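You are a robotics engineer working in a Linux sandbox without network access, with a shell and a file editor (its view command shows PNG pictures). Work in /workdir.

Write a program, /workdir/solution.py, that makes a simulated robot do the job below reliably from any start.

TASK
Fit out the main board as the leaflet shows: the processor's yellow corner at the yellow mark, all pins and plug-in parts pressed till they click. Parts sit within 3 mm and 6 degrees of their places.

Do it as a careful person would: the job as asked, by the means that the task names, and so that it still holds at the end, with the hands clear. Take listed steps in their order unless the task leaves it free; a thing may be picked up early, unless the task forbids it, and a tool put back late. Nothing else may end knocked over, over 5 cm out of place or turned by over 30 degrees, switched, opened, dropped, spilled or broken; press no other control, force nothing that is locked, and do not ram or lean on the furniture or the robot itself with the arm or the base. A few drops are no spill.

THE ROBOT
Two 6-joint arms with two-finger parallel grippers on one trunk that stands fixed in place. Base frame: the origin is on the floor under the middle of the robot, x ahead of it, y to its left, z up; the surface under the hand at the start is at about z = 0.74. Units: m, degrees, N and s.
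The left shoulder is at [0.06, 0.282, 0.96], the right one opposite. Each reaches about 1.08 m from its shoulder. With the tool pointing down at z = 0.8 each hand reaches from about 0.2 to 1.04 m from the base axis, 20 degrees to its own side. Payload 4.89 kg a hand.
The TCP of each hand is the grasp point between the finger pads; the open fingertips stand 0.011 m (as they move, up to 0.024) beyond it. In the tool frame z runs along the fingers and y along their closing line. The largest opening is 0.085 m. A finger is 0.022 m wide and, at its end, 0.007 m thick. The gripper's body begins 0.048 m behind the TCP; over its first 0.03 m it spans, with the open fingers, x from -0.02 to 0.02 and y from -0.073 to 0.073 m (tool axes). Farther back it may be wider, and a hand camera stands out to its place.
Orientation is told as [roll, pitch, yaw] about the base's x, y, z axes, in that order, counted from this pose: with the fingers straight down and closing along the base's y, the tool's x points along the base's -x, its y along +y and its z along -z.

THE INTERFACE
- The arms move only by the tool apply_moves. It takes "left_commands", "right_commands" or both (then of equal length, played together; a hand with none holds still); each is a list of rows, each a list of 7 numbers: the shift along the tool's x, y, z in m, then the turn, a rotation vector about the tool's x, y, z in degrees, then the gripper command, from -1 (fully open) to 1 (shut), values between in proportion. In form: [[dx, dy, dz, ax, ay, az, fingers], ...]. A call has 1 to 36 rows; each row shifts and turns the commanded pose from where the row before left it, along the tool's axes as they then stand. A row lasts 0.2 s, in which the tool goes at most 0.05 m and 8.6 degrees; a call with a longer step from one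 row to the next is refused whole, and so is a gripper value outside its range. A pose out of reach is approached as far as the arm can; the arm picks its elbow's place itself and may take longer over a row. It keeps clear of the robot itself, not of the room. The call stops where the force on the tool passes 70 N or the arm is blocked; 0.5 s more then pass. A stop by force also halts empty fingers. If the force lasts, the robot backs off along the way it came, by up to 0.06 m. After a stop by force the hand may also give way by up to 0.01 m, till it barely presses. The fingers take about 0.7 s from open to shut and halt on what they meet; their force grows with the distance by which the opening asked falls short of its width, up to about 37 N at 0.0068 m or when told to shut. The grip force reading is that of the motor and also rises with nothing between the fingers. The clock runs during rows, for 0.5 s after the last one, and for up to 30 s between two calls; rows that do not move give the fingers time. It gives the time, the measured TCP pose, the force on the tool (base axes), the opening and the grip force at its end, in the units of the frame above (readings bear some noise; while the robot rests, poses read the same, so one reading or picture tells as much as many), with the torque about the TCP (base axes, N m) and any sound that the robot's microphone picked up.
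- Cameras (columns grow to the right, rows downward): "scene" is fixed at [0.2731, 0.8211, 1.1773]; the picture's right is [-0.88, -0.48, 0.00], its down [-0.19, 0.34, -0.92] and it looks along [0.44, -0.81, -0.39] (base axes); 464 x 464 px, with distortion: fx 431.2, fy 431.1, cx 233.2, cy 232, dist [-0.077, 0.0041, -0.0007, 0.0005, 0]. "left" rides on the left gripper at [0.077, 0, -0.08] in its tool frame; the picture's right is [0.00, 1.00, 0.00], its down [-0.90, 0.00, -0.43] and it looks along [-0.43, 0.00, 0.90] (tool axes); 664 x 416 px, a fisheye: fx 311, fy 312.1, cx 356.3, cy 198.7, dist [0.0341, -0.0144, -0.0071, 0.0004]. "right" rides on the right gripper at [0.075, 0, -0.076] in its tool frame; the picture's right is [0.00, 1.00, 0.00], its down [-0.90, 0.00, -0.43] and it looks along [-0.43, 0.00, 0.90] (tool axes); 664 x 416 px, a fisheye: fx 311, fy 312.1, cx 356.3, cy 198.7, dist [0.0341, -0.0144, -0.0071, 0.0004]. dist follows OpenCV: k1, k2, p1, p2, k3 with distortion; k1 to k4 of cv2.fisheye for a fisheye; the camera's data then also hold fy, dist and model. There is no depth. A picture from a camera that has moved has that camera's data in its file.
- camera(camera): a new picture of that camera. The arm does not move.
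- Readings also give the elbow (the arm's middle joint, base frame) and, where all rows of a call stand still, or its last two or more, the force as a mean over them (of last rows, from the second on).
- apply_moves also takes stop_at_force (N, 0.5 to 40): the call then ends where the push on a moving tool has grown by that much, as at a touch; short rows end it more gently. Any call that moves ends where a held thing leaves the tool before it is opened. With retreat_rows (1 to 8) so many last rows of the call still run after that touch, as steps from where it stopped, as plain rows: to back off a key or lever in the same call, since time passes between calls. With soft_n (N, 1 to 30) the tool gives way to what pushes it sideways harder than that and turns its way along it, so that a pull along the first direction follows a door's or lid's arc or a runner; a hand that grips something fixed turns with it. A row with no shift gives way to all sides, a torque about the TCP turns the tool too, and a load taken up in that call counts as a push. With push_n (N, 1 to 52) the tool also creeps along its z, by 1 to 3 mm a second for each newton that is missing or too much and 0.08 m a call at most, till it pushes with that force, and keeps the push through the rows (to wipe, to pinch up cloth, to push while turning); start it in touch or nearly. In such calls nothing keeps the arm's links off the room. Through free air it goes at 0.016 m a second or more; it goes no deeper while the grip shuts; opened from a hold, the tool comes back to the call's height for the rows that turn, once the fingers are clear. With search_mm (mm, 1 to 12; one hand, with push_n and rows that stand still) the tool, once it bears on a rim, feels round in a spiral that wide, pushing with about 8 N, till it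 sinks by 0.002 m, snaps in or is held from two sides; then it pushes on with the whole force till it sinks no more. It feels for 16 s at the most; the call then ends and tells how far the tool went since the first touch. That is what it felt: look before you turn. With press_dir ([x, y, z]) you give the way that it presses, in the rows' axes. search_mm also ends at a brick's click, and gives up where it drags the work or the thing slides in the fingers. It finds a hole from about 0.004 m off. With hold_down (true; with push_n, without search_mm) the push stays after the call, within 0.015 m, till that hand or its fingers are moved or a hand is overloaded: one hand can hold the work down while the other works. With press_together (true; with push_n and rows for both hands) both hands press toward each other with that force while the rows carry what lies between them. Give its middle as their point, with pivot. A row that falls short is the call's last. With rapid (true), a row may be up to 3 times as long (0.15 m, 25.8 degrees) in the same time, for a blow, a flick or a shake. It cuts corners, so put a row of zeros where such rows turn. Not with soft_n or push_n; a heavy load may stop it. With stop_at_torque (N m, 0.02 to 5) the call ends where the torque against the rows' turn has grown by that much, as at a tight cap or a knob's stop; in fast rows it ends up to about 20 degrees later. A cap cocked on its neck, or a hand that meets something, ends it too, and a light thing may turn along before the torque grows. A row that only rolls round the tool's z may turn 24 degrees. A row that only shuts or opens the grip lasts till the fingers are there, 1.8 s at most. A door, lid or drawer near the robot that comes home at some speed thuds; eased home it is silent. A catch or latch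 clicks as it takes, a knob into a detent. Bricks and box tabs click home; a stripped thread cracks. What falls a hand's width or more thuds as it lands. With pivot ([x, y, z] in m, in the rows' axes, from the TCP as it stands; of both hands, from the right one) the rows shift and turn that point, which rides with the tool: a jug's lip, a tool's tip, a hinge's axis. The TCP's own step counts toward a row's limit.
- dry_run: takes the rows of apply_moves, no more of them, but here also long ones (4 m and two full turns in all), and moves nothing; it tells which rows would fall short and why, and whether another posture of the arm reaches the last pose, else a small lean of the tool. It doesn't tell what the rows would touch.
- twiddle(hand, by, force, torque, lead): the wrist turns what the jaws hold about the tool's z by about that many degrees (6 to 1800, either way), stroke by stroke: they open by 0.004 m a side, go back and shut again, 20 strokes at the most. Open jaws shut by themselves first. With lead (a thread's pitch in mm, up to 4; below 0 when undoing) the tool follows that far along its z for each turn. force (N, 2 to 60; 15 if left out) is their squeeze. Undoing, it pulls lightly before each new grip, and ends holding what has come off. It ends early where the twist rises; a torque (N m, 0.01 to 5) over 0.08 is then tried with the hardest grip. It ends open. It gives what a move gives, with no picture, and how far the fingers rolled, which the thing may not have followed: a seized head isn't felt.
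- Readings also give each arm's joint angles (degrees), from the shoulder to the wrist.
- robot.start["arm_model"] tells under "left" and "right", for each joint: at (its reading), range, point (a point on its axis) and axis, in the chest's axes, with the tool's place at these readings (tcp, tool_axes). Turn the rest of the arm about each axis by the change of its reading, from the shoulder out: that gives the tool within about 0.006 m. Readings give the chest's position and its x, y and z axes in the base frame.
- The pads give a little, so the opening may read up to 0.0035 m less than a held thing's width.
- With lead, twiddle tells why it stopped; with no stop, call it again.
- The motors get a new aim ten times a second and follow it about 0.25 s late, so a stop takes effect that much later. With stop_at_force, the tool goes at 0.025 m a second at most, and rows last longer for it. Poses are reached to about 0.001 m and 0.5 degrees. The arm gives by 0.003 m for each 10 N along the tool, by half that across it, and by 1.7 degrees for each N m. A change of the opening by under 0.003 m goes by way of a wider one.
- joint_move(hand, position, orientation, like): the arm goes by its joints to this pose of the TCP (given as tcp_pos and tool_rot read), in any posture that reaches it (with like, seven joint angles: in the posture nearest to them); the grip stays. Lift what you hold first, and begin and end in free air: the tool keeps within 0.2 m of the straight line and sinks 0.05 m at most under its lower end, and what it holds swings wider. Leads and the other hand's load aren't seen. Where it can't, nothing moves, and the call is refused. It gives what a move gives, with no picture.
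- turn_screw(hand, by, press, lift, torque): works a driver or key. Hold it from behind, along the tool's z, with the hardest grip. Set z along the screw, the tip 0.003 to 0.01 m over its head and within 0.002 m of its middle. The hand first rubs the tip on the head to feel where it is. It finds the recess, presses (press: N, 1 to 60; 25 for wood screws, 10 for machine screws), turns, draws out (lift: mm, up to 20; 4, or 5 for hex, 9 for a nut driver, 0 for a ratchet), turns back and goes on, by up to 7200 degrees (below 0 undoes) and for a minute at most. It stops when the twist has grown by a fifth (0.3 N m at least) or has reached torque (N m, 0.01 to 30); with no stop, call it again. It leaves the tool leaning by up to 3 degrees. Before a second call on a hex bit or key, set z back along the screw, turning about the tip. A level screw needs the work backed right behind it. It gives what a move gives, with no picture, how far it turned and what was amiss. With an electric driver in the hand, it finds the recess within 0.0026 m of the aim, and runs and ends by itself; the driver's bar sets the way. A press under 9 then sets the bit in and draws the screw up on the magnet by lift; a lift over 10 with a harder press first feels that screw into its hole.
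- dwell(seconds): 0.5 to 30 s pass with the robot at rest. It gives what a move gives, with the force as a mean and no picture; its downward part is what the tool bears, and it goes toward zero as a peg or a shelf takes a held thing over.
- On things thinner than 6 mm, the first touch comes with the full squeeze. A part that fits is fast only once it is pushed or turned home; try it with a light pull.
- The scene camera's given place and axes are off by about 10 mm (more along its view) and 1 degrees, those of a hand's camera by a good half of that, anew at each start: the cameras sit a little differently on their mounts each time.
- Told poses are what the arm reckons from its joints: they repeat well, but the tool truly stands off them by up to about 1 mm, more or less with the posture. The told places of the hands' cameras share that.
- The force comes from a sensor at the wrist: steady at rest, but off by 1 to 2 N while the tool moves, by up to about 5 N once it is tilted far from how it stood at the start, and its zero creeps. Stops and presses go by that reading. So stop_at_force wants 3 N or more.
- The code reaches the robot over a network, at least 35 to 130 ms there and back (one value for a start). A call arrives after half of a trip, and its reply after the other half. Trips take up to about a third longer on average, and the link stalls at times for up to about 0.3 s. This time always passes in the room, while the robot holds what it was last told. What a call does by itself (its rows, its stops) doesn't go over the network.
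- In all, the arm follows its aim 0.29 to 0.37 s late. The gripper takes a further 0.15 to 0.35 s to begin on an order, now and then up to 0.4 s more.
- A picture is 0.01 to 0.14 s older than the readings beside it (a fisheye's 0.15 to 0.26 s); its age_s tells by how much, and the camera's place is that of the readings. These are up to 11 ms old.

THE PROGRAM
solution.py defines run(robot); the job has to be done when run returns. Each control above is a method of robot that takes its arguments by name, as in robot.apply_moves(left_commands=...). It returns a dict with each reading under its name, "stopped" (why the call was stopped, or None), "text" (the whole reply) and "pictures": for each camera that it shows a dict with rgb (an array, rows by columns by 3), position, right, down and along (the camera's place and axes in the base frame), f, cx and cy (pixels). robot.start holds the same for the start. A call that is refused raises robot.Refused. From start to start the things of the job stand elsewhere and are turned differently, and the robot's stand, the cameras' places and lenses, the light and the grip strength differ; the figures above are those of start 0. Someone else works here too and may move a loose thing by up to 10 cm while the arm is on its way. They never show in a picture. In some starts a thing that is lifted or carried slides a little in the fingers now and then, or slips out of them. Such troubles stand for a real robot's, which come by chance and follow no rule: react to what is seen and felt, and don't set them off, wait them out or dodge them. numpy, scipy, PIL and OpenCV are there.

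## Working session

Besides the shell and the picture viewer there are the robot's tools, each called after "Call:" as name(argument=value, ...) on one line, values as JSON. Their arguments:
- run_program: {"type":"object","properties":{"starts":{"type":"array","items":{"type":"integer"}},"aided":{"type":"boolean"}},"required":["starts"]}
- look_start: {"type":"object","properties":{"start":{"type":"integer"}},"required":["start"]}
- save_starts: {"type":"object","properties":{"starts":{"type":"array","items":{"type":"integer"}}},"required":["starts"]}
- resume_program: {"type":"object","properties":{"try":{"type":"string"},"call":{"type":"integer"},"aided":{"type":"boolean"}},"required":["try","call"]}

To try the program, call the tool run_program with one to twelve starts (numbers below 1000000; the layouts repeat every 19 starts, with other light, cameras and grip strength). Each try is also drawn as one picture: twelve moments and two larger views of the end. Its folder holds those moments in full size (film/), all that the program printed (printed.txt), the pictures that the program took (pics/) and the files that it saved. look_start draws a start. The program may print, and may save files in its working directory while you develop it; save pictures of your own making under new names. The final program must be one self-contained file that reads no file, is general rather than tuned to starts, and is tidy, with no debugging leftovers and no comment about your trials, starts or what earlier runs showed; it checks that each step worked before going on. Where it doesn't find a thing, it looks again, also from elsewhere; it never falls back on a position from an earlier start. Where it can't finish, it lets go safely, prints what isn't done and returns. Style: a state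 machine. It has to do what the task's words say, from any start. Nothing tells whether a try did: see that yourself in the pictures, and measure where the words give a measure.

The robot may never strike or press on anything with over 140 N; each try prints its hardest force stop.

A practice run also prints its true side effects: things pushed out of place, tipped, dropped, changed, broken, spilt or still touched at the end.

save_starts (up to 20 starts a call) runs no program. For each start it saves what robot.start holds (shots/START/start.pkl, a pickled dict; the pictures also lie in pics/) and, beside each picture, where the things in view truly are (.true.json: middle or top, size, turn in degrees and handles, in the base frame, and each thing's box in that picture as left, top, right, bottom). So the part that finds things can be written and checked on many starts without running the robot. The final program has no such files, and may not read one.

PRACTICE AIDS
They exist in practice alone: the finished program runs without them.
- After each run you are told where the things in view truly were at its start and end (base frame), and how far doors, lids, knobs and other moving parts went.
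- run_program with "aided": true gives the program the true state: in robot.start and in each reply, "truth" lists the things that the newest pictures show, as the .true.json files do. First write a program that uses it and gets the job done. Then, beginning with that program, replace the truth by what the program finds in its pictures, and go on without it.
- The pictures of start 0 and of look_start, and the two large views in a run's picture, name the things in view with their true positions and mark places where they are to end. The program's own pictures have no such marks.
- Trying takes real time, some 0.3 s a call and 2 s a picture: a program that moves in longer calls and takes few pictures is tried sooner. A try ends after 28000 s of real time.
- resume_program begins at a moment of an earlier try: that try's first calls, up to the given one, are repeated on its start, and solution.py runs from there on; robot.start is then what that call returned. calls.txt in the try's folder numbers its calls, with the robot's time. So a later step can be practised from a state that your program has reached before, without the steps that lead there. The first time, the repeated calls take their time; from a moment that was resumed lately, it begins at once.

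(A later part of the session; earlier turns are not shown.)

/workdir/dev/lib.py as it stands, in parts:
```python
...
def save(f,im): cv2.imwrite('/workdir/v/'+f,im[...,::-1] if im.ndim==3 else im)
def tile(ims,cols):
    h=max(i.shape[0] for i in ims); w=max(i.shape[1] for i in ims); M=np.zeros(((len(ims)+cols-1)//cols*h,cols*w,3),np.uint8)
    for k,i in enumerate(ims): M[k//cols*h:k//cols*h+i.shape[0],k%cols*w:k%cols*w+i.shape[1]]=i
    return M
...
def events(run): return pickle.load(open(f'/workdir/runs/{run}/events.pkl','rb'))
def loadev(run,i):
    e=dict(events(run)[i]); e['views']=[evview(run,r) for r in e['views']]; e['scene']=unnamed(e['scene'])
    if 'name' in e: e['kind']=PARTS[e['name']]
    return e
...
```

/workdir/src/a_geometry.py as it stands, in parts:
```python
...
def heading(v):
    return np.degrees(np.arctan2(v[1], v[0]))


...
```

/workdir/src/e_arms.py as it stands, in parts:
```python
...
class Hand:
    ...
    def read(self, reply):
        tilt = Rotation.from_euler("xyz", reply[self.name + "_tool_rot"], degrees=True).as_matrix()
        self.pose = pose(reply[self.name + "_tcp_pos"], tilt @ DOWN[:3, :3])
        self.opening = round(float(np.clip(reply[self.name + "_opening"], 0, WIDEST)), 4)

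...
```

```bash
cd /workdir; ls runs/014_start19 runs/014_start19/film; for r in runs/014_*; do echo $r $(tail -1 $r/log.txt) $(grep -c "thud" $r/log.txt) thuds $(grep -c "heard: snap" $r/log.txt) snaps $(grep -c "pop" $r/log.txt) pops $(grep -c " PRESS" $r/log.txt) presses $(grep -c SET_DOWN $r/log.txt) setdowns $(grep -c SEARCH $r/log.txt) searches $(grep -c SURVEY $r/log.txt) surveys; done; sed -n '/REVIEW/,$p' runs/014_start19/log.txt | cut -c1-170
```

```text
runs/014_start19:
calls.txt
events.pkl
film
film.png
log.txt
pics
printed.txt
solution.py

runs/014_start19/film:
00_0s.png
01_38s.png
02_76s.png
03_163s.png
04_234s.png
05_327s.png
06_504s.png
07_700s.png
08_912s.png
09_1065s.png
10_1247s.png
11_1419s.png
runs/014_start19 1419.0 #674 END real 2248 cpu 179 mem 393 1 thuds 16 snaps 0 pops 0 presses 0 setdowns 3 searches 1 surveys
runs/014_start20 1109.6 #515 END real 1914 cpu 177 mem 437 0 thuds 16 snaps 0 pops 0 presses 0 setdowns 0 searches 0 surveys
runs/014_start21 1226.8 #561 END real 1953 cpu 197 mem 437 0 thuds 16 snaps 0 pops 0 presses 0 setdowns 1 searches 0 surveys
runs/014_start22 1337.1 #631 END real 2145 cpu 221 mem 457 1 thuds 16 snaps 0 pops 1 presses 2 setdowns 2 searches 0 surveys
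runs/014_start23 1185.0 #560 END real 1969 cpu 180 mem 392 0 thuds 16 snaps 0 pops 0 presses 1 setdowns 1 searches 0 surveys
runs/014_start24 1607.6 #774 END real 2485 cpu 281 mem 441 0 thuds 16 snaps 0 pops 0 presses 1 setdowns 3 searches 4 surveys
runs/014_start25 1230.6 #558 END real 1972 cpu 185 mem 447 0 thuds 16 snaps 0 pops 0 presses 0 setdowns 0 searches 0 surveys
runs/014_start26 1219.4 #537 END real 1977 cpu 177 mem 442 0 thuds 16 snaps 0 pops 0 presses 0 setdowns 0 searches 0 surveys
runs/014_start27 1085.3 #524 END real 1837 cpu 170 mem 438 0 thuds 16 snaps 0 pops 0 presses 0 setdowns 0 searches 0 surveys
runs/014_start28 4049.0 #1937 END real 6164 cpu 1484 mem 468 0 thuds 11 snaps 0 pops 1 presses 3 setdowns 22 searches 30 surveys
 1378.6 #662   REVIEW  
 1386.6 #665      off by (1.6 0.1 1.6)(-0.2 0.1 0.3)
 1394.0 #668      off by (-1.7 -1.5 0.2)(0.1 0.1 0.2)
 1402.7 #672    anchor (1.3 -0.1 -0.0)(0.0 0.0 0.0) ['(-0.0 -0.0 -0.1)(-0.1 -0.1 0.0)', '(0.2 -0.6 -0.1)(-0.0 -0.1 -0.0)', '(1.7 -0.1 0.3)(0.1 0.2 -0.0)', '(1.2 0.7 0.2)(
 1402.7 #672    fitted processor beside 0.0 height 0.0 tilt 0.0 (0.0 0.0 -0.0)(0.0 0.0 0.0) ev79 score 0.00/0 truth(-0.6 -0.1 0.0) tilt 0/0
 1402.7 #672    fitted cooler beside 0.7 height -0.1 tilt 0.1 (-0.2 -0.3 -0.2)(-0.1 -0.0 0.3) ev80 score 0.71/2859 truth(-1.4 0.2 -0.1) tilt 0/0
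 1402.7 #672    fitted push pin beside 0.4 height 0.4 tilt 0.2 (0.2 -0.3 0.4)(-0.2 -0.1 -0.0) ev81 score 0.39/167 truth(-1.3 0.3 1.3) tilt 0/1
 1402.7 #672    fitted push pin beside 0.2 height 0.5 tilt 0.3 (0.2 -0.0 0.5)(0.2 -0.2 -0.0) ev82 score 0.52/130 truth(-1.1 -0.2 1.2) tilt 0/0
 1402.7 #672    fitted push pin beside 0.4 height 0.6 tilt 0.9 (-0.2 -0.4 0.6)(-0.6 0.6 -0.0) ev83 score 0.50/136 truth(-0.8 0.5 1.1) tilt 1/0
 1402.7 #672    fitted push pin beside 0.2 height 0.5 tilt 1.0 (-0.2 -0.1 0.5)(0.3 1.0 0.0) ev84 score 0.44/160 truth(-1.6 0.6 1.2) tilt 1/1
 1402.7 #672    fitted narrow heat sink beside 0.3 height -0.5 tilt 0.3 (0.2 -0.1 -0.6)(-0.3 -0.0 -0.1) ev85 score 0.67/395 truth(-1.5 -0.1 0.3) tilt 0/0
 1402.7 #672    fitted square heat sink beside 0.2 height -0.6 tilt 0.4 (0.1 -0.1 -0.8)(-0.2 -0.4 0.1) ev86 score 0.74/931 truth(-1.3 -0.1 0.5) tilt 0/0
 1402.7 #672    fitted switch beside 0.3 height 1.1 tilt 0.1 (-0.3 -0.1 1.0)(-0.0 0.1 -0.3) ev87 score 0.58/348
 1402.7 #672    fitted buzzer beside 0.1 height 0.7 tilt 0.4 (-0.0 -0.1 0.7)(0.2 -0.3 0.0) ev88 score 0.47/139
 1402.7 #672    fitted coin cell beside 0.2 height 0.6 tilt 0.5 (0.2 -0.2 0.6)(0.3 0.4 -0.7) ev89 score 0.60/53
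 1402.7 #672    fitted disk module beside 0.1 height 0.3 tilt 0.2 (-0.1 -0.0 0.2)(-0.1 -0.1 0.3) ev90 score 0.65/356 truth(-1.2 0.3 0.5) tilt 0/0
 1402.7 #672    fitted boot stick beside 0.1 height 0.6 tilt 0.7 (-0.1 0.0 0.5)(0.3 -0.6 0.1) ev91 score 0.74/242 truth(-1.0 -0.1 0.2) tilt 1/0
 1402.7 #672    fitted security module beside 0.2 height 0.5 tilt 0.3 (-0.1 0.1 0.4)(0.1 -0.2 -0.4) ev92 score 0.52/342 truth(-1.4 -0.1 0.3) tilt 0/0
 1402.7 #672    fitted memory card beside 0.2 height 0.3 tilt 0.1 (-0.1 0.1 0.1)(-0.0 0.1 0.1) ev93 score 0.45/650 truth(-0.8 0.3 0.9) tilt 0/0
 1402.7 #672    fitted memory card beside 0.5 height -0.3 tilt 1.0 (-0.1 0.4 -0.6)(0.9 0.3 0.1) ev94 score 0.56/486 truth(-0.9 -0.6 1.6) tilt 1/0
 1402.7 #672    fitted sound card beside 0.7 height 0.7 tilt 0.5 (0.3 0.6 0.6)(-0.1 -0.4 -0.2) ev95 score 0.51/460 truth(-1.8 0.4 0.1) tilt 0/0
 1402.7 #672    fitted network card beside 0.8 height 0.7 tilt 0.2 (0.3 0.6 0.7)(0.0 -0.2 1.1) ev96 score 0.40/698 truth(-1.7 0.2 0.0) tilt 0/0
 1402.7 #672   FINISH  
 1419.0 #674      off by (3.2 -0.6 1.5)(-0.0 0.0 0.3)
 1419.0 #674 END real 2248 cpu 179 mem 393
```

View /workdir/runs/014_start19/film.png

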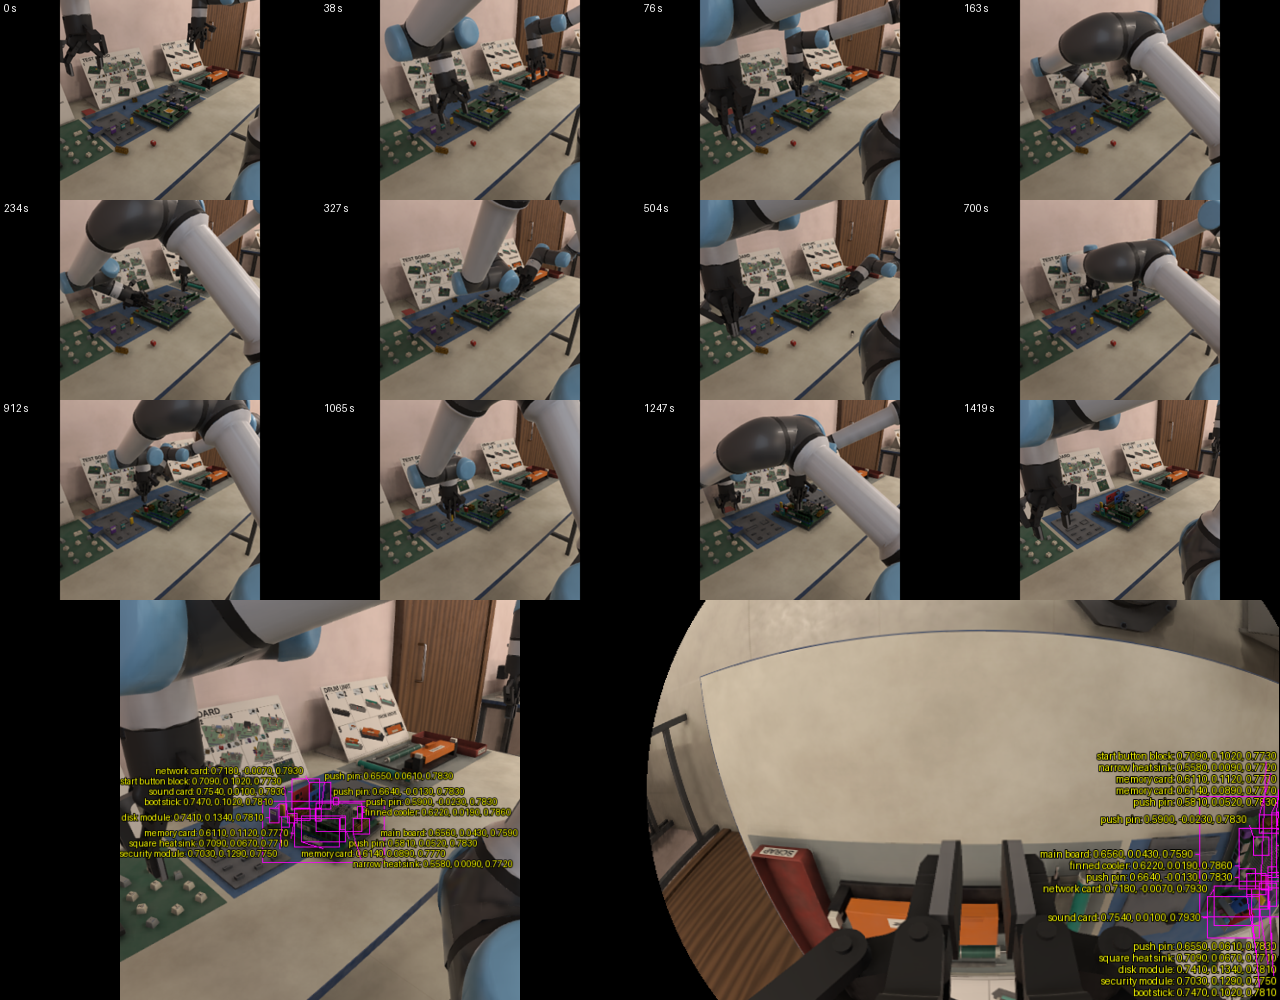

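```bash
cd /workdir; sed -n 1,150p runs/014_start28/log.txt | grep -v "off by\|moved" | cut -c1-200 | head -90
```

```text
    0.0 #0   CALIBRATE  
   78.5 #53    stock 16 views; missing ['cooler', 'push pin', 'switch', 'memory card', 'processor'] mounts ['(-5.3 2.6 3.0)(-0.0 -0.5 -0.7)', '(-6.0 -4.1 -3.0)(-0.0 -0.4 -0.6)']
   78.5 #53 == CHOOSE  [('processor', (35, 20, 5))] cpu 104 mem 403
   78.5 #53   SURVEY  
  156.6 #88    stock 16 views; missing ['cooler', 'push pin', 'switch', 'memory card'] mounts ['(-5.3 2.6 3.0)(-0.0 -0.5 -0.7)', '(-6.0 -4.1 -3.0)(-0.0 -0.4 -0.6)']
  156.6 #88 == CHOOSE  [('processor', (35, 20, 5))] cpu 190 mem 412
  156.6 #88   LOOK  
  156.6 #88    plan right 16.3 [w37 tip(0,-0,-3) v3.9 t5 g4.0 s0.0 c5.5]
  189.5 #90   APPROACH  
  194.6 #93    sight False  (-0.0 -0.0 0.0)(0.0 0.0 0.0) ev2 score 0.09/225 truth(229.7 29.7 -3.7) tilt 5/0
  194.6 #93   SEARCH  
  200.2 #97    seek (516.3 -169.7 755.0) None
  208.2 #101    seek (516.3 -169.7 755.0) None
  208.2 #101   SURVEY  
  249.1 #134    stock 16 views; missing ['switch', 'memory card', 'processor'] mounts ['(-5.3 2.6 3.0)(-0.0 -0.5 -0.7)', '(-6.0 -4.1 -3.0)(-0.0 -0.4 -0.6)']
  249.1 #134   RECOVER the processor is not to be seen 
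  249.1 #134 == CHOOSE  [('processor', (35, 20, 5))] cpu 256 mem 413
  249.1 #134   SURVEY  
  314.5 #166    stock 16 views; missing ['memory card'] mounts ['(-5.3 2.6 3.0)(-0.0 -0.5 -0.7)', '(-6.0 -4.1 -3.0)(-0.0 -0.4 -0.6)']
  314.5 #166 == CHOOSE  [('processor', (35, 20, 5))] cpu 294 mem 413
  314.5 #166   LOOK  
  314.5 #166    plan right 13.8 [w37 tip(0,0,-3) v3.9 t1 g6.5 s0.0 c3.9]
  347.9 #168   APPROACH  
  353.1 #171    sight True  (0.3 0.3 1.3)(-0.4 0.3 -0.3) ev5 score 0.58/300 truth(-1.1 0.4 -0.4) tilt 0/0
  353.1 #171    plan right 13.6 [w37 tip(0,0,-3) v3.9 t0 g6.5 s0.0 c3.8]
  353.1 #171   PICK  
  363.4 #175   CARRY  
  363.4 #175   ALIGN  w37 tip(-0,0,-3) v3.9 t0 g2.5 s5.1 c10.7
  375.2 #180    anchor (-0.2 -0.3 0.0)(0.0 0.0 -0.0) ['(0.0 0.0 0.4)(-0.2 0.0 0.0)', '(0.9 -0.6 0.3)(0.1 0.0 -0.0)'] elev [56, 46] dist [129, 195]
  375.2 #180    load True (0.1 -0.3 -0.5)(-0.5 -0.4 -0.3) ev6 score 0.51/193 truth(-1.6 0.8 0.5) tilt 1/0
  375.2 #180   SEAT  
  380.9 #183   RELEASE  
  384.9 #185   VERIFY  
  384.9 #187    anchor (-0.1 0.0 0.0)(0.0 0.0 0.1) ['(0.0 -0.0 0.5)(-0.2 -0.0 -0.0)', '(0.8 -0.7 0.3)(0.1 0.0 -0.1)'] elev [61, 47] dist [149, 199]
  384.9 #187    fitted processor beside 0.2 height 0.3 tilt 0.9 (0.1 -0.2 -0.1)(-0.2 -0.9 0.1) ev7 score 0.63/246 truth(-1.1 0.9 0.1) tilt 1/0
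  384.9 #187 == CHOOSE  [('cooler', (35, 20, 9.7))] cpu 300 mem 413
  384.9 #187   LOOK  
  384.9 #187    plan right 3.1 [w50 tip(-0,0,18) v8.5 t4 g6.5 s0.0 c2.1]
  390.5 #189   APPROACH  
  396.2 #192    sight True  (-0.1 -0.4 0.4)(0.1 -0.1 -0.1) ev8 score 0.66/1684 truth(-1.3 0.8 0.5) tilt 4/4
  396.2 #192    plan right 3.0 [w50 tip(-0,0,18) v8.5 t4 g6.5 s0.0 c2.0]
  396.2 #192   PICK  
  406.1 #196   CARRY  
  406.1 #196   ALIGN  w50 tip(0,-0,19) v8.5 t0 g6.5 s0.0 c1.5
  421.5 #202    anchor (0.3 0.3 0.0)(0.0 0.0 0.0) ['(0.0 0.0 0.3)(-0.0 -0.1 -0.0)', '(0.8 -0.5 0.3)(0.1 0.1 -0.0)'] elev [60, 40] dist [146, 202]
  421.5 #202    load True (0.7 0.5 -0.3)(-0.6 -0.4 -0.1) ev9 score 0.62/1201 truth(-2.3 0.1 0.9) tilt 1/0
  421.5 #202   SEAT  
  429.5 #205   RELEASE  
  433.8 #207   VERIFY  
  433.8 #209    anchor (-0.4 -0.1 0.0)(0.0 0.0 -0.0) ['(0.0 -0.0 0.6)(-0.2 -0.1 -0.0)', '(0.6 -0.4 0.3)(0.1 0.0 -0.0)'] elev [65, 41] dist [168, 206]
  433.8 #209    fitted cooler beside 0.9 height -0.0 tilt 0.2 (0.4 -0.3 -0.2)(-0.2 -0.1 0.4) ev10 score 0.72/1448 truth(-1.3 0.9 -0.1) tilt 0/0
  433.8 #209 == CHOOSE  [('push pin', (-2.5, -17.5, 0.7))] cpu 307 mem 413
  433.8 #209   LOOK  
  433.8 #209    plan right 16.2 [w4 tip(0,-4,0) v4.3 t1 g6.5 s0.0 c8.6] HO [w13 tip(-0,0,26) v8.8 t0 g6.5 s0.0 c1.6]
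  440.0 #211   APPROACH  
  446.0 #214    sight True  (1.0 -1.2 1.4)(-0.3 0.0 0.6) ev11 score 0.59/148 truth(-1.2 0.8 -0.4) tilt 91/90
  446.0 #214    plan right 15.6 [w4 tip(0,-4,0) v4.3 t1 g6.5 s0.0 c8.0] HO [w13 tip(-0,0,26) v8.8 t0 g6.5 s0.0 c1.6]
  446.0 #214   PICK  
  454.4 #218   CARRY  
  454.4 #218   HAND_OVER  w13 tip(-0,0,26) v8.8 t0 g6.5 s0.0 c1.6
  472.4 #225    load True (0.2 -0.1 0.4)(-0.2 -0.3 0.3) ev12 score 0.56/102 truth(-1.1 0.5 0.4) tilt 47/46
  483.1 #230   CARRY  
  483.1 #230   ALIGN  w13 tip(-0,-0,26) v8.8 t0 g6.5 s0.0 c1.6
  500.9 #236    anchor (-1.2 1.2 0.0)(0.0 0.0 0.0) ['(-0.0 0.0 0.4)(0.0 -0.1 0.0)', '(-1.3 0.4 -0.5)(-0.0 0.3 0.1)'] elev [61, 22] dist [151, 196]
  500.9 #236    load True (-0.2 0.2 -0.2)(-0.2 0.3 0.0) ev13 score 0.55/60 truth(-0.2 -0.6 0.7) tilt 0/1
  500.9 #236   SEAT  
  509.8 #240   RELEASE  
  514.0 #242   VERIFY  
  514.0 #244    anchor (0.3 -0.2 0.0)(0.0 0.0 -0.0) ['(-0.0 -0.0 0.1)(0.0 -0.0 0.0)', '(-1.0 0.1 -0.6)(-0.0 0.4 0.1)'] elev [63, 23] dist [160, 198]
  514.0 #244    fitted push pin beside 0.2 height 0.5 tilt 0.5 (-0.2 0.2 0.5)(0.2 0.4 0.0) ev14 score 0.56/81 truth(0.5 -0.0 0.2) tilt 0/0
  514.0 #244 == CHOOSE  [('push pin', (72.5, 57.5, 0.7))] cpu 314 mem 442
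  514.0 #244   LOOK  
  514.0 #244    plan right 23.0 [w4 tip(0,-6,0) v6.1 t1 g1.6 s0.0 c15.0] HO [w13 tip(0,-0,26) v8.8 t0 g6.5 s0.0 c1.9]
  519.9 #246   APPROACH  
  525.3 #249    sight True  (2.7 1.1 1.1)(-0.9 -0.3 -2.6) ev15 score 0.60/44 truth(-1.7 1.1 0.4) tilt 91/90
  525.3 #249    plan None
  525.3 #249   RECOVER there is no room to take the push pin 
  525.3 #249 == CHOOSE  [('push pin', (72.5, 57.5, 0.7))] cpu 317 mem 442
  525.3 #249   LOOK  
  525.3 #249    plan right 44.7 [w42 tip(-3,-2,21) v1.9 t2 g2.5 s0.0 c22.7]
  530.4 #251   APPROACH  
  535.8 #254    sight True  (2.3 -1.0 0.9)(-0.2 0.1 -0.6) ev16 score 0.61/102 truth(-1.1 2.2 -0.2) tilt 89/90
  535.8 #254    plan right 38.0 [w4 tip(0,-4,-3) v2.2 t16 g1.6 s0.6 c30.1] HO [w13 tip(0,-0,26) v8.8 t0 g6.5 s0.0 c1.9]
  535.8 #254   APPROACH  
  543.2 #257    sight True  (-0.1 -0.1 0.2)(-0.4 -0.1 -0.2) ev17 score 0.61/135 truth(-1.0 2.2 -0.4) tilt 90/90
  543.2 #257    plan right 36.3 [w4 tip(0,-7,-2) v3.7 t30 g1.6 s0.8 c28.3] HO [w13 tip(0,-0,26) v8.8 t0 g6.5 s0.0 c1.9]
  543.2 #257   PICK  
  554.4 #263   RECOVER the fingers did not close on the push pin as planned 
  556.3 #264 == CHOOSE  [('push pin', (72.5, 57.5, 0.7))] cpu 322 mem 442
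  556.3 #264   LOOK  
```

```bash
cd /workdir; python3 - <<'E'
exec(open('/workdir/dev/lib.py').read())
e=loadev('014_start28',0)
save('a.png',tile([e['views'][k].rgb for k in (1,2,6,9,10,13)],3))
E
```

```text
(no output)
```

View /workdir/v/a.png

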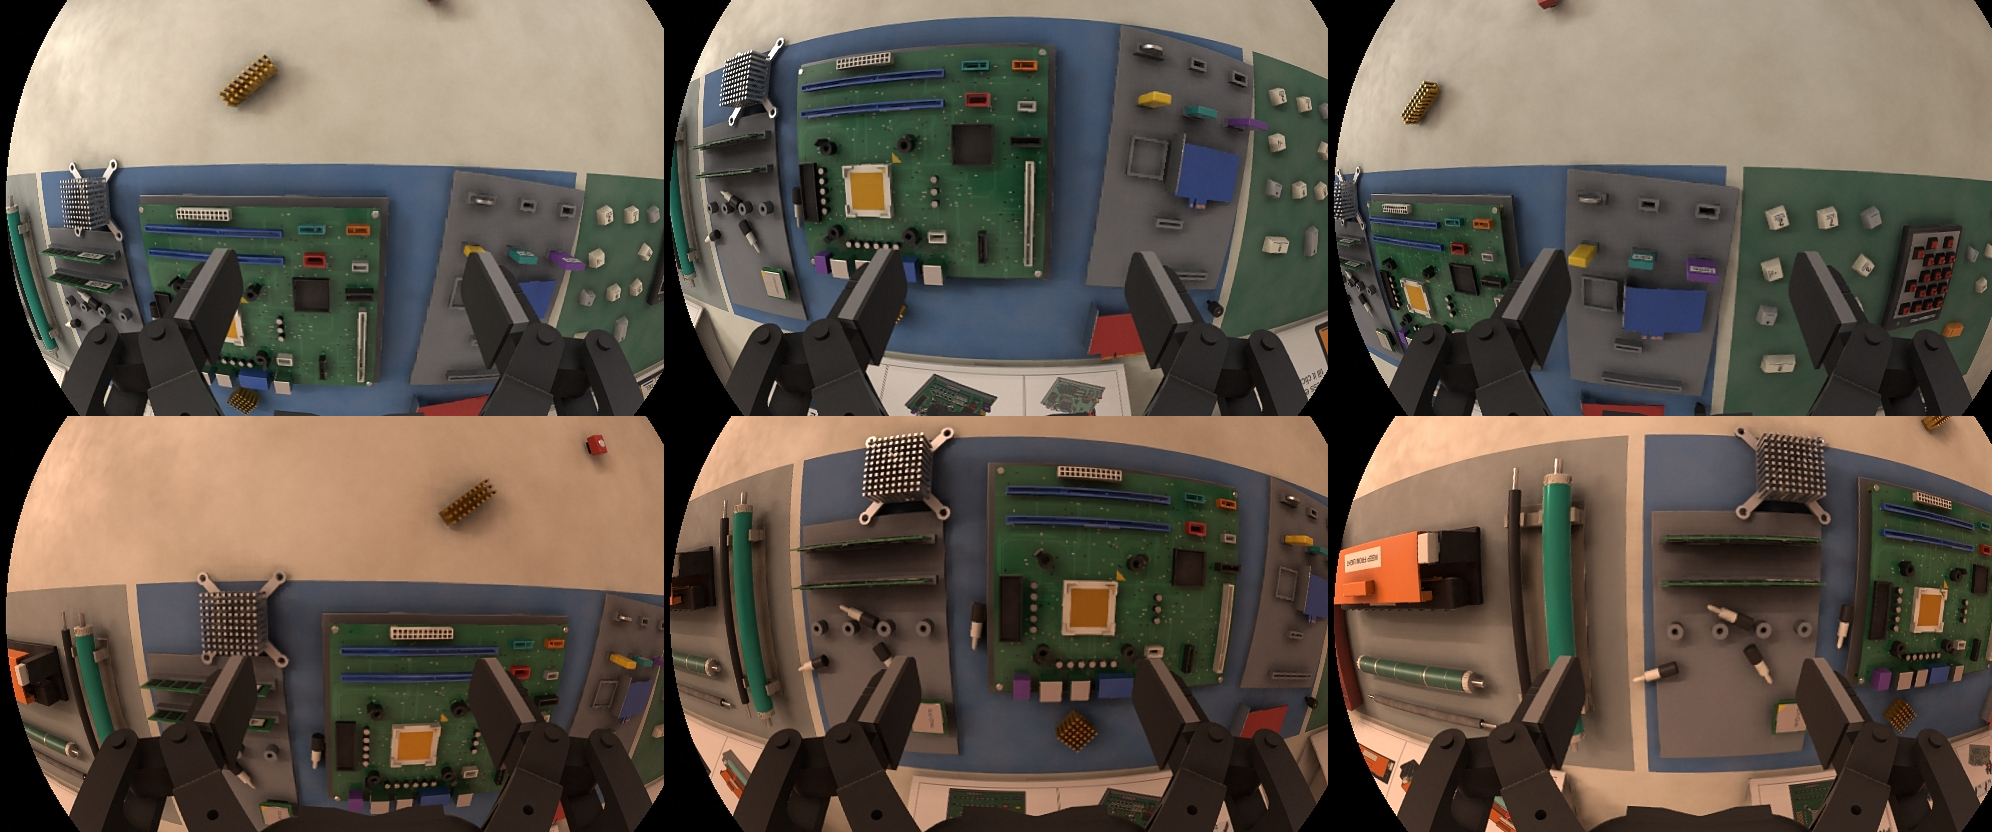

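```bash
cd /workdir; cat src/d_finding.py
```

```text
# ---------------------------------------------------------------- what stands where

class Relief:
    """The height of everything in a list of (shape, pose), on a grid over the bench."""

    CELL, CORNER, SIZE = 1.5 * MM, np.array([0.15, -0.75]), np.array([800, 1100])

    def __init__(self, scene):
        self.maps = {0: np.full(self.SIZE, TABLE_Z, np.float32)}
        for shape, T in scene:
            for solid, planes in zip(shape.solids, shape.planes):
                corners = apply(T, solid.corners())
                if corners[:, 2].max() > TABLE_Z + MM:
                    normals = planes[:, :3] @ T[:3, :3].T
                    self.raise_to(corners, normals, planes[:, 3] + normals @ T[:3, 3])

    def raise_to(self, corners, normals, offsets):
        (i0, j0), (i1, j1) = self.cells(corners.min(0) - self.CELL), self.cells(corners.max(0) + self.CELL)
        x, y = self.CORNER[0] + np.arange(i0, i1 + 1) * self.CELL, self.CORNER[1] + np.arange(j0, j1 + 1) * self.CELL
        offsets = offsets + 0.4 * self.CELL * np.hypot(normals[:, 0], normals[:, 1])
        slack = offsets[:, None, None] - normals[:, 0, None, None] * x[:, None] - normals[:, 1, None, None] * y
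        rising = normals[:, 2] > 1e-4
        top = np.minimum((slack[rising] / normals[rising, 2, None, None]).min(0), corners[:, 2].max())
        inside = np.all(slack[~rising] >= normals[~rising, 2, None, None] * top - 1e-6, 0)
        patch = self.maps[0][i0:i1 + 1, j0:j1 + 1]
        patch[inside] = np.maximum(patch, top)[inside]

    def cells(self, points):
        index = np.clip(np.rint((points[..., :2] - self.CORNER) / self.CELL).astype(int), 0, self.SIZE - 1)
        return index[..., 0], index[..., 1]

    def widened(self, margin):
        """The highest thing within margin cells of each cell; with a margin below zero, the lowest."""
        if margin not in self.maps:
            kernel = cv2.getStructuringElement(cv2.MORPH_ELLIPSE if 0 < margin < 8 else cv2.MORPH_RECT,
                                               (2 * abs(margin) + 1,) * 2)
            self.maps[margin] = (cv2.dilate if margin > 0 else cv2.erode)(self.maps[0], kernel)
        return self.maps[margin]

    def height(self, points, margin=0):
        return self.widened(margin)[self.cells(points)]

    def headroom(self, poses, points, margin):
        """For each pose: how far the lowest of its points is above whatever is under it."""
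        rows = poses[:, :3].astype(np.float32)
        rows[:, :2, 3] -= self.CORNER
        rows[:, :2] /= self.CELL
        columns = np.vstack([points.T, np.ones(len(points))]).astype(np.float32)
        room, chunk = np.zeros(len(poses)), 30000 // len(points) + 1
        for first in range(0, len(poses), chunk):
            i, j, z = rows[first:first + chunk].transpose(1, 0, 2) @ columns
            under = cv2.remap(self.widened(margin), j, i, cv2.INTER_NEAREST, borderMode=cv2.BORDER_REPLICATE)
            room[first:first + chunk] = np.min(z - under, 1)
        return room


# ---------------------------------------------------------------- finding things by their colours

TONE_AXES = np.array([[1 / 3, 1 / 3, 1 / 3], [1, -1, 0], [0.5, 0.5, -1]], np.float32)
TONE_LOW, TONE_STEP, TONE_COUNT = np.array([2.3, -1.0, -0.9]), np.array([0.11, 0.04, 0.04]), np.array([30, 60, 64])


def tones(rgb):
    """Brightness and two measures of hue, on which a change of light acts as a shift."""
    return np.log(rgb + np.float32(10)) @ TONE_AXES.T


def likelihood_table():
    """The log likelihood of each tone, for each colour of the palette."""
    grid = TONE_LOW + np.indices(TONE_COUNT).reshape(3, -1).T * TONE_STEP
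    rows = []
    for name, colour in zip(PALETTE, COLOURS):
        brighter, darker = SHADING.get(name, (0.25, 0.45))
        miss, hue = grid - tones(colour), tones(colour)[1:]
        noise = 0.02 + 2.0 / np.exp(grid[:, 0])
        along, across = noise + 0.2 * np.linalg.norm(hue), noise + 0.05 * np.linalg.norm(hue)
        way = unit(hue + 1e-6)
        squares = (miss[:, 0] / np.where(miss[:, 0] > 0, brighter, darker)) ** 2 \
            + (miss[:, 1:] @ way / along) ** 2 + (miss[:, 1:] @ (way[::-1] * (1, -1)) / across) ** 2
        rows.append(np.log(np.exp(-squares / 2) * (name != "any") / ((brighter + darker) * along * across) + 1.0))
    return np.array(rows, np.float32)


LIKELIHOOD = likelihood_table()
YAWS = turn(Z, np.arange(0, 360, 5))
SURE, FAIR, FAINT = 0.55, 0.42, 0.28
ANY, TABLE = COLOUR_INDEX["any"], COLOUR_INDEX["table"]


class Evidence:
    """Tells for a view how much better a colour explains a pixel than the things already known do."""

    STRIDE = 3

    def __init__(self, view, scene):
        self.view, self.camera = view, inverse(view.place)
        width, height = view.lens.size // self.STRIDE * self.STRIDE
        grid = np.dstack(np.meshgrid(np.arange(1.0, width, self.STRIDE), np.arange(1.0, height, self.STRIDE)))
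        self.depth = np.where(view.lens.shows(grid), np.inf, 0)
        self.colour = np.full(self.depth.shape, ANY, np.uint8)
        self.rays = view.rays(grid).reshape(-1, 3).astype(np.float32)
        self.paint(view.hands)
        self.open = cv2.erode(np.isinf(self.depth).astype(np.uint8), np.ones((5, 5))) > 0
        self.paint(scene)
        rgb = cv2.GaussianBlur(view.rgb[:height, :width].astype(np.float32), (0, 0), 0.7)
        known = self.open & (self.colour != ANY)
        self.gain = self.balance(rgb[1::self.STRIDE, 1::self.STRIDE][known], COLOURS[self.colour[known]])
        level = np.clip(np.rint((tones(rgb / self.gain) - TONE_LOW) / TONE_STEP), 0, TONE_COUNT - 1).astype(np.int32)
        self.tone = np.ravel_multi_index(tuple(level.transpose(2, 0, 1)), TONE_COUNT).astype(np.int32)
        self.explain([])

    @staticmethod
    def balance(seen, expected):
        """The gain of each channel, from the pixels that have about the expected hue."""
        ratio = np.vstack([np.log((seen + 10) / (expected + 10)), np.zeros(3)])
        gain = np.zeros(3)
        for width in (0.25, 0.12, 0.08):
            miss = np.linalg.norm((ratio - gain) @ TONE_AXES.T / (5, 1, 1), axis=1)
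            gain = np.median(ratio[miss <= max(width, miss.min())], 0)
        return np.exp(gain).astype(np.float32)

    def paint(self, scene):
        for rays, depths, colours in zip(*[np.array_split(a, 6) for a in (self.rays, self.depth.ravel(), self.colour.ravel())]):
            depth, _, colour, _ = trace(scene, self.view.eye, rays)
            nearer = depth < depths
            depths[nearer], colours[nearer] = depth[nearer], colour[nearer]

    def enlarged(self, image):
        return np.repeat(np.repeat(image, self.STRIDE, 0), self.STRIDE, 1)

    def explain(self, scene):
        """Counts these things among the known ones."""
        self.paint(scene)
        kernel = np.ones((3, 3))
        nearby = (self.colour, cv2.erode(self.colour, kernel), cv2.dilate(self.colour, kernel))
        self.known = np.max([LIKELIHOOD[self.enlarged(colour), self.tone] for colour in nearby], 0).clip(1.5).astype(np.float16)
        self.most = np.where(cv2.dilate((self.colour == ANY).astype(np.uint8), kernel), 0.3, 3.0).astype(np.float32)
        self.front = np.where(self.open, self.depth + 4 * MM, 0).astype(np.float32)

    def weigh(self, seen, colours):
        """For points in the camera's frame: the evidence for their colours, and whether they are in plain view."""
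        pixel = np.clip(np.rint(self.view.lens.pixels(seen)).astype(np.int32), 0, self.view.lens.size - 4)
        fine = pixel[..., 1], pixel[..., 0]
        coarse = fine[0] // self.STRIDE, fine[1] // self.STRIDE
        gain = np.clip(LIKELIHOOD[colours, self.tone[fine]] - self.known[fine], -2.5, self.most[coarse])
        return gain - 0.3, np.einsum("...k,...k", seen, seen) < self.front[coarse] ** 2

    def shows(self, point):
        return self.weigh(apply(self.camera, point + 10 * MM * Z), ANY)[1]


def support(evidence, kind, poses, count):
    """For each pose of a shape: the evidence summed over its surface in view, and the size of that surface."""
    points, normals, colours = [column[:count] for column in kind.skin]
    total, area = 0.0, 1e-9
    for one in evidence:
        local = (one.camera @ poses).astype(np.float32)
        eye = -np.einsum("nij,ni->nj", local[:, :3, :3], local[:, :3, 3]) - kind.shape.middle
        facing = np.maximum(unit(eye) @ normals.T, 0) * np.minimum(0.25 / np.linalg.norm(eye, axis=1), 1.5)[:, None]
        gain, visible = one.weigh(carried(local, points), colours)
        total = total + np.sum(facing * np.where(visible, gain, -0.1), 1)
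        area = area + np.sum(facing * visible, 1)
    return total / len(points), area / len(points)


def likely_places(kind, evidence, relief, centre, reach, count):
    """The places near centre where the colours of a shape stand out most."""
    shape = kind.shape
    step = max(3 * MM, shape.radius / 8)
    axes = [np.arange(middle - half, middle + half, step) for middle, half in zip(centre, reach)]
    grid = np.stack(np.meshgrid(*axes, [0.0], indexing="ij"), -1)[:, :, 0]
    grid[..., 2] = relief.height(grid, -6) + min(np.ptp(shape.corners, axis=0).min() * 0.7, 0.02)
    share = np.bincount(kind.skin[2], kind.skin[1][:, 2] ** 2 if kind.flat else None) / len(kind.skin[2])
    main = np.nonzero(share > 0.4 * share.max())[0]
    total, views = np.zeros(grid.shape[:2]), np.full(grid.shape[:2], 0.5)
    for one in evidence:
        gain, visible = one.weigh(apply(one.camera, grid).astype(np.float32), main[:, None, None])
        gain = np.maximum(gain, -0.6) * share[main, None, None]
        total, views = total + (gain.max(0) if shape.radius < 0.07 else np.maximum(gain, 0).sum(0)) * visible, views + visible
    shaded = relief.height(grid, 8) > relief.height(grid, -6) + 12 * MM
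    total = cv2.GaussianBlur(np.maximum(total, 0) / views * (1 - 0.6 * shaded), (0, 0), 0.3 * shape.radius / step)
    width = int(shape.radius / step / 3) * 2 + 3
    peaks = (total == cv2.dilate(total, np.ones((width, width)))) & (total > 0.02)
    return grid[peaks][np.argsort(-total[peaks])[:count]]


def settled(shape, poses, relief):
    """The poses, lifted where they would sink into what they lie on."""
    poses[:, 2, 3] -= np.minimum(relief.headroom(poses, shape.tips, -6) + MM, 0)
    return poses


def climb(kind, poses, evidence, relief):
    """Improves each pose by trying random steps from it."""
    shape, flat, count, tries = kind.shape, kind.flat, len(poses), 28
    scale = np.r_[np.array([1, 1, 0 if flat else 0.8]) * (0.002 + shape.radius / 10), np.radians([8 * (not flat)] * 2 + [9])]
    for size, detail in zip(np.geomspace(1, 0.15, 12), np.geomspace(120, 400, 12).astype(int)):
        steps = RANDOM.normal(size=(count, tries, 6)) * scale * size * (RANDOM.random((count, tries, 6)) < 0.6)
        steps[:, 0] = 0
        tried = np.tile(np.eye(4), (count, tries, 1, 1))
        tried[..., :3, :3] = Rotation.from_rotvec(steps[..., 3:].reshape(-1, 3)).as_matrix().reshape(count, tries, 3, 3) \
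            @ poses[:, None, :3, :3]
        tried[..., :3, 3] = carried(poses, shape.middle[None]) + steps[..., :3] - tried[..., :3, :3] @ shape.middle
        tried = tried.reshape(-1, 4, 4) if flat else settled(shape, tried.reshape(-1, 4, 4), relief)
        scores = support(evidence, kind, tried, detail)[0].reshape(count, tries)
        poses = tried.reshape(count, tries, 4, 4)[np.arange(count), scores.argmax(1)]
    return poses


def distinct(kind, poses, scores, degrees, count):
    """The best of some poses, leaving out those that are turned much like a better one."""
    chosen = []
    while len(chosen) < count and np.isfinite(scores).any():
        chosen.append(poses[scores.argmax()])
        scores = np.where(kind.turn_between(chosen[-1], poses) > degrees, scores, -np.inf)
    return np.array(chosen)


def best_placed(evidence, point, count=4):
    """The views that show a point from nearest by."""
    showing = [one for one in evidence if one.shows(point)]
    return sorted(showing, key=lambda one: np.linalg.norm(one.view.eye - point))[:count]


class Sighting:
    """A pose of a thing, fitted to its edges and weighed by its colours."""

    def __init__(self, kind, guess, evidence, scene, slack=None):
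        slack = slack or ((5, 5, 0.2, 0.1, 0.1, 3) if kind.flat else (3, 3, 3, 8, 8, 8))
        fit = Fit(kind.shape, guess, [one.view for one in evidence], slack, scene, (8, 4, 2) if kind.flat else (5, 3, 2))
        total, area = support(evidence, kind, fit.pose[None], 1500)
        self.pose, self.score = fit.pose, fit.score
        self.merit = fit.score + 0.1 * np.clip(total[0] / area[0], -2, 1.5) - 0.25 * kind.odd(fit.pose)


def best_sighting(kind, guesses, evidence, scene):
    """The best of the poses that some guesses lead to; rows of fins are also tried one place along."""
    views = [one.view for one in evidence]
    if not kind.flat:
        guesses = [Fit(kind.bulk, guess, views, (4, 4, 3, 6, 6, 10), scene, (9, 5)).pose for guess in guesses] \
            + guesses[:1]
    best = max((Sighting(kind, guess, evidence, scene) for guess in guesses), key=lambda s: s.merit)
    for slip in kind.slips if best.score > 0.15 else []:
        while (moved := Sighting(kind, best.pose @ slip, evidence, scene)).merit > best.merit + 0.005:
            best = moved
    if kind.pivot is not None and 0.1 < best.score < SURE:
        pivot = pose(apply(best.pose, kind.pivot * MM))
        level = frame(pivot[:3, 3], X, Z) @ shift(*-kind.pivot)
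        best = max([best] + [Sighting(kind, pivot @ yaw @ inverse(pivot) @ level, evidence, scene) for yaw in YAWS[::4]],
                   key=lambda s: s.merit)
    return best


def guesses_at(kind, rests, place, evidence, relief):
    """The distinct poses near a place that suit the colours best."""
    shape = kind.shape
    poses = np.repeat([yaw @ rest for rest in rests for yaw in YAWS], 24 if kind.flat else 12 // len(rests), 0)
    offsets = RANDOM.normal(size=(len(poses), 3)) * min(shape.radius * 0.22, 0.02) * (1, 1, 0)
    poses[:, :3, 3] = place + offsets - poses[:, :3, :3] @ shape.middle
    poses[:, 2, 3] -= relief.headroom(poses, shape.tips, -6)
    totals = support(evidence, kind, poses, 240 if kind.flat else 120)[0]
    poses = climb(kind, distinct(kind, poses, totals, min(50, 100 / len(kind.twins) + 10), 7), evidence, relief)
    totals = support(evidence, kind, poses, 1500)[0]
    return list(distinct(kind, poses, np.where(totals > max(0.6 * totals.max(), 0), totals, -np.inf), 12, 4))


def search(kind, evidence, scene, centre, reach, expected=()):
    """The best sighting of a thing within reach of centre, or None; the expected poses are tried first."""
    relief = Relief([] if kind.flat else scene)
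    sightings = []
    for guess in expected:
        near = best_placed(evidence, guess[:3, 3])
        if near:
            sightings.append(Sighting(kind, guess, near, scene))
            if sightings[-1].merit > SURE - 0.2:
                return sightings[-1]
    places = likely_places(kind, evidence, relief, centre, reach, 10)
    trials = [(kind.rests[0], place) for place in [*places[:4], *places[:1], *places[4:]]] \
        + [(rests, place) for rests in kind.rests[1:] for place in places[:2]]
    for count, (rests, place) in enumerate(trials):
        if any(sighting.merit > SURE - 0.03 * count for sighting in sightings if sighting.merit > FAIR):
            break
        near = best_placed(evidence, place)
        guesses = guesses_at(kind, rests, place, near, relief) if near else []
        if guesses:
            sightings.append(best_sighting(kind, guesses, near, scene))
    return max(sightings, key=lambda s: s.merit, default=None)


def find_mat(views):
    """Roughly where the blue mat is: in the rectangle that holds most blue and least bare bench."""
    step = 4
    grid = np.mgrid[300:1200:step, -600:700:step, 0:1][..., 0].transpose(1, 2, 0) * MM + TABLE_Z * Z
    votes = np.zeros(grid.shape[:2])
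    for view in views:
        pixels = view.pixels(grid)
        shown = view.lens.shows(pixels)
        tone = tones(sample(cv2.blur(view.rgb, (3, 3)), pixels))
        tone -= np.median(tone[shown & (tone[..., 0] > np.percentile(tone[shown, 0], 80))], 0) - tones(COLOURS[TABLE])
        blue = np.linalg.norm((tone - tones(COLOURS[COLOUR_INDEX["blue mat"]]))[..., 1:], axis=2) < 0.17
        votes += shown * (blue - 0.3 * (tone[..., 0] > tones(COLOURS[TABLE])[0] - 0.25))
    votes = cv2.blur(votes, (640 // step, 334 // step), borderType=cv2.BORDER_CONSTANT)
    return pose(grid.reshape(-1, 3)[votes.argmax()])


def find_leaflet(views, room):
    """The pose of the leaflet: the one at which its border stands out brightest from what is round it."""
    foot = [((-7, y, 0), (2, y, 4)) for y in range(-200, 201, 10)]
    sides = [((z * np.tan(np.radians(30)), side * 215, z), (z * np.tan(np.radians(30)), side * 206, z))
             for side in (-1, 1) for z in range(5, 120, 7)]
    poses = np.array([room @ shift(x, y) @ turn(Z, yaw) for x in range(100, 200, 4) for y in range(-100, 101, 5)
                      for yaw in np.arange(-9, 9.1, 1.5)])
    points, votes = np.array(foot + sides).reshape(-1, 3) * MM, np.zeros(len(poses))
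    for view in views:
        light, paper = tones(cv2.blur(view.rgb, (3, 3)))[..., 0], np.log(np.percentile(view.rgb, 90)) - 0.25
        for some in np.array_split(np.arange(len(poses)), 25):
            pixels = view.pixels(carried(poses[some], points))
            outer, inner = sample(light, pixels).reshape(len(some), -1, 2).T
            votes[some] += np.sum(np.clip(inner - outer, -0.2, 0.25) * (inner > paper) * view.lens.shows(pixels[:, 1::2]).T, 0)
    return poses[votes.argmax()]
```

```bash
cd /workdir; python3 - <<'E'
exec(open('/workdir/dev/lib.py').read())
for i,e in enumerate(events('014_start28')):
    if e['tag']=='stock' and i<60:
        print(i,[(n[:5],(T[:3,3]*1e3).round().astype(int).tolist(),int(heading(T[:3,0]))) for n,T in e['scene'] if n in('T0','T1','BOARD','ROOM','processor','cooler','memory card','buzzer','switch')])
E
grep stock runs/014_*/log.txt | cut -c1-150 | grep -v start28
```

```text
0 [('ROOM', [658, 40, 739], 0), ('BOARD', [620, 38, 760], -90), ('T1', [620, 283, 744], -95), ('buzze', [766, 345, 740], -145)]
1 [('ROOM', [658, 40, 739], 0), ('BOARD', [621, 39, 760], -89), ('T1', [620, 284, 744], -95), ('proce', [516, -170, 760], 89), ('buzze', [766, 345, 739], -145)]
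3 [('ROOM', [658, 40, 739], 0), ('BOARD', [621, 39, 760], -89), ('T1', [620, 283, 744], -95), ('coole', [220, 551, 756], 86), ('buzze', [765, 345, 739], -145)]
4 [('ROOM', [658, 40, 739], 0), ('BOARD', [621, 39, 760], -90), ('T0', [681, -195, 744], -88), ('T1', [620, 283, 744], -95), ('proce', [747, -141, 756], 1), ('switc', [335, 198, 740], -163), ('coole', [525, -157, 742], -89), ('buzze', [766, 345, 740], -144)]
35 [('ROOM', [658, 40, 739], 0), ('BOARD', [621, 39, 760], -89), ('T0', [682, -195, 744], -88), ('T1', [620, 283, 744], -95), ('proce', [641, 3, 765], -89), ('coole', [641, 3, 769], -89), ('switc', [335, 198, 739], -163), ('buzze', [766, 345, 740], -143)]
36 [('ROOM', [658, 40, 739], 0), ('BOARD', [621, 39, 760], -90), ('T0', [682, -195, 744], -88), ('T1', [620, 283, 744], -96), ('proce', [641, 3, 765], -89), ('coole', [641, 3, 769], -89), ('switc', [335, 198, 740], -162), ('buzze', [834, 254, 749], 89)]
46 [('ROOM', [658, 40, 739], 0), ('BOARD', [621, 39, 760], -89), ('T0', [682, -195, 744], -88), ('T1', [620, 283, 744], -95), ('proce', [641, 4, 765], -89), ('coole', [641, 3, 769], -89), ('switc', [335, 198, 740], -163), ('buzze', [734, -133, 749], 88)]
runs/014_start19/log.txt:   79.2 #53    stock 16 views; missing [] mounts ['(0.0 0.5 4.1)(0.0 0.3 0.2)', '(-5.1 -0.5 14.6)(-0.6 -0.4 0.1)']
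runs/014_start19/log.txt:  549.8 #278    stock 16 views; missing [] mounts ['(0.0 0.5 4.1)(0.0 0.3 0.2)', '(-5.1 -0.5 14.6)(-0.6 -0.4 0.1)']
runs/014_start20/log.txt:   76.7 #53    stock 16 views; missing [] mounts ['(-4.0 -3.1 1.3)(-0.4 -0.0 -0.5)', '(-0.0 -0.9 0.2)(0.3 -0.5 0.1)']
runs/014_start21/log.txt:   78.9 #53    stock 16 views; missing [] mounts ['(2.7 5.0 -3.3)(0.1 0.7 -0.3)', '(-3.9 1.5 -8.2)(-0.4 0.1 0.3)']
runs/014_start22/log.txt:   76.4 #53    stock 16 views; missing [] mounts ['(-7.9 6.2 2.5)(0.1 0.3 0.3)', '(0.2 -10.3 -6.1)(0.0 -0.4 0.4)']
runs/014_start23/log.txt:   80.8 #53    stock 16 views; missing [] mounts ['(-6.0 -1.0 -1.1)(0.6 -0.1 0.0)', '(-1.4 -2.5 -5.9)(0.0 -0.0 0.1)']
runs/014_start24/log.txt:   77.4 #53    stock 16 views; missing [] mounts ['(0.7 1.0 3.8)(-1.1 0.4 0.6)', '(2.2 1.0 -2.3)(-0.4 0.0 0.3)']
runs/014_start24/log.txt: 1130.5 #537    stock 16 views; missing [] mounts ['(0.7 1.0 3.8)(-1.1 0.4 0.6)', '(2.2 1.0 -2.3)(-0.4 0.0 0.3)']
runs/014_start24/log.txt: 1208.3 #583    stock 16 views; missing [] mounts ['(0.7 1.0 3.8)(-1.1 0.4 0.6)', '(2.2 1.0 -2.3)(-0.4 0.0 0.3)']
runs/014_start24/log.txt: 1300.1 #635    stock 16 views; missing [] mounts ['(0.7 1.0 3.8)(-1.1 0.4 0.6)', '(2.2 1.0 -2.3)(-0.4 0.0 0.3)']
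runs/014_start24/log.txt: 1384.2 #684    stock 16 views; missing [] mounts ['(0.7 1.0 3.8)(-1.1 0.4 0.6)', '(2.2 1.0 -2.3)(-0.4 0.0 0.3)']
runs/014_start25/log.txt:   81.4 #53    stock 16 views; missing [] mounts ['(0.4 2.8 -3.8)(0.2 -0.2 0.6)', '(-1.5 2.7 2.0)(-0.4 -0.2 0.1)']
runs/014_start26/log.txt:   80.2 #53    stock 16 views; missing [] mounts ['(-2.0 -1.2 -5.8)(-0.5 -0.1 0.5)', '(-6.2 -4.7 -0.7)(-0.2 0.0 -0.3)']
runs/014_start27/log.txt:   74.7 #53    stock 16 views; missing [] mounts ['(-7.4 2.4 7.0)(0.4 0.1 -0.0)', '(-3.2 4.4 2.5)(0.8 -0.0 -0.6)']
```

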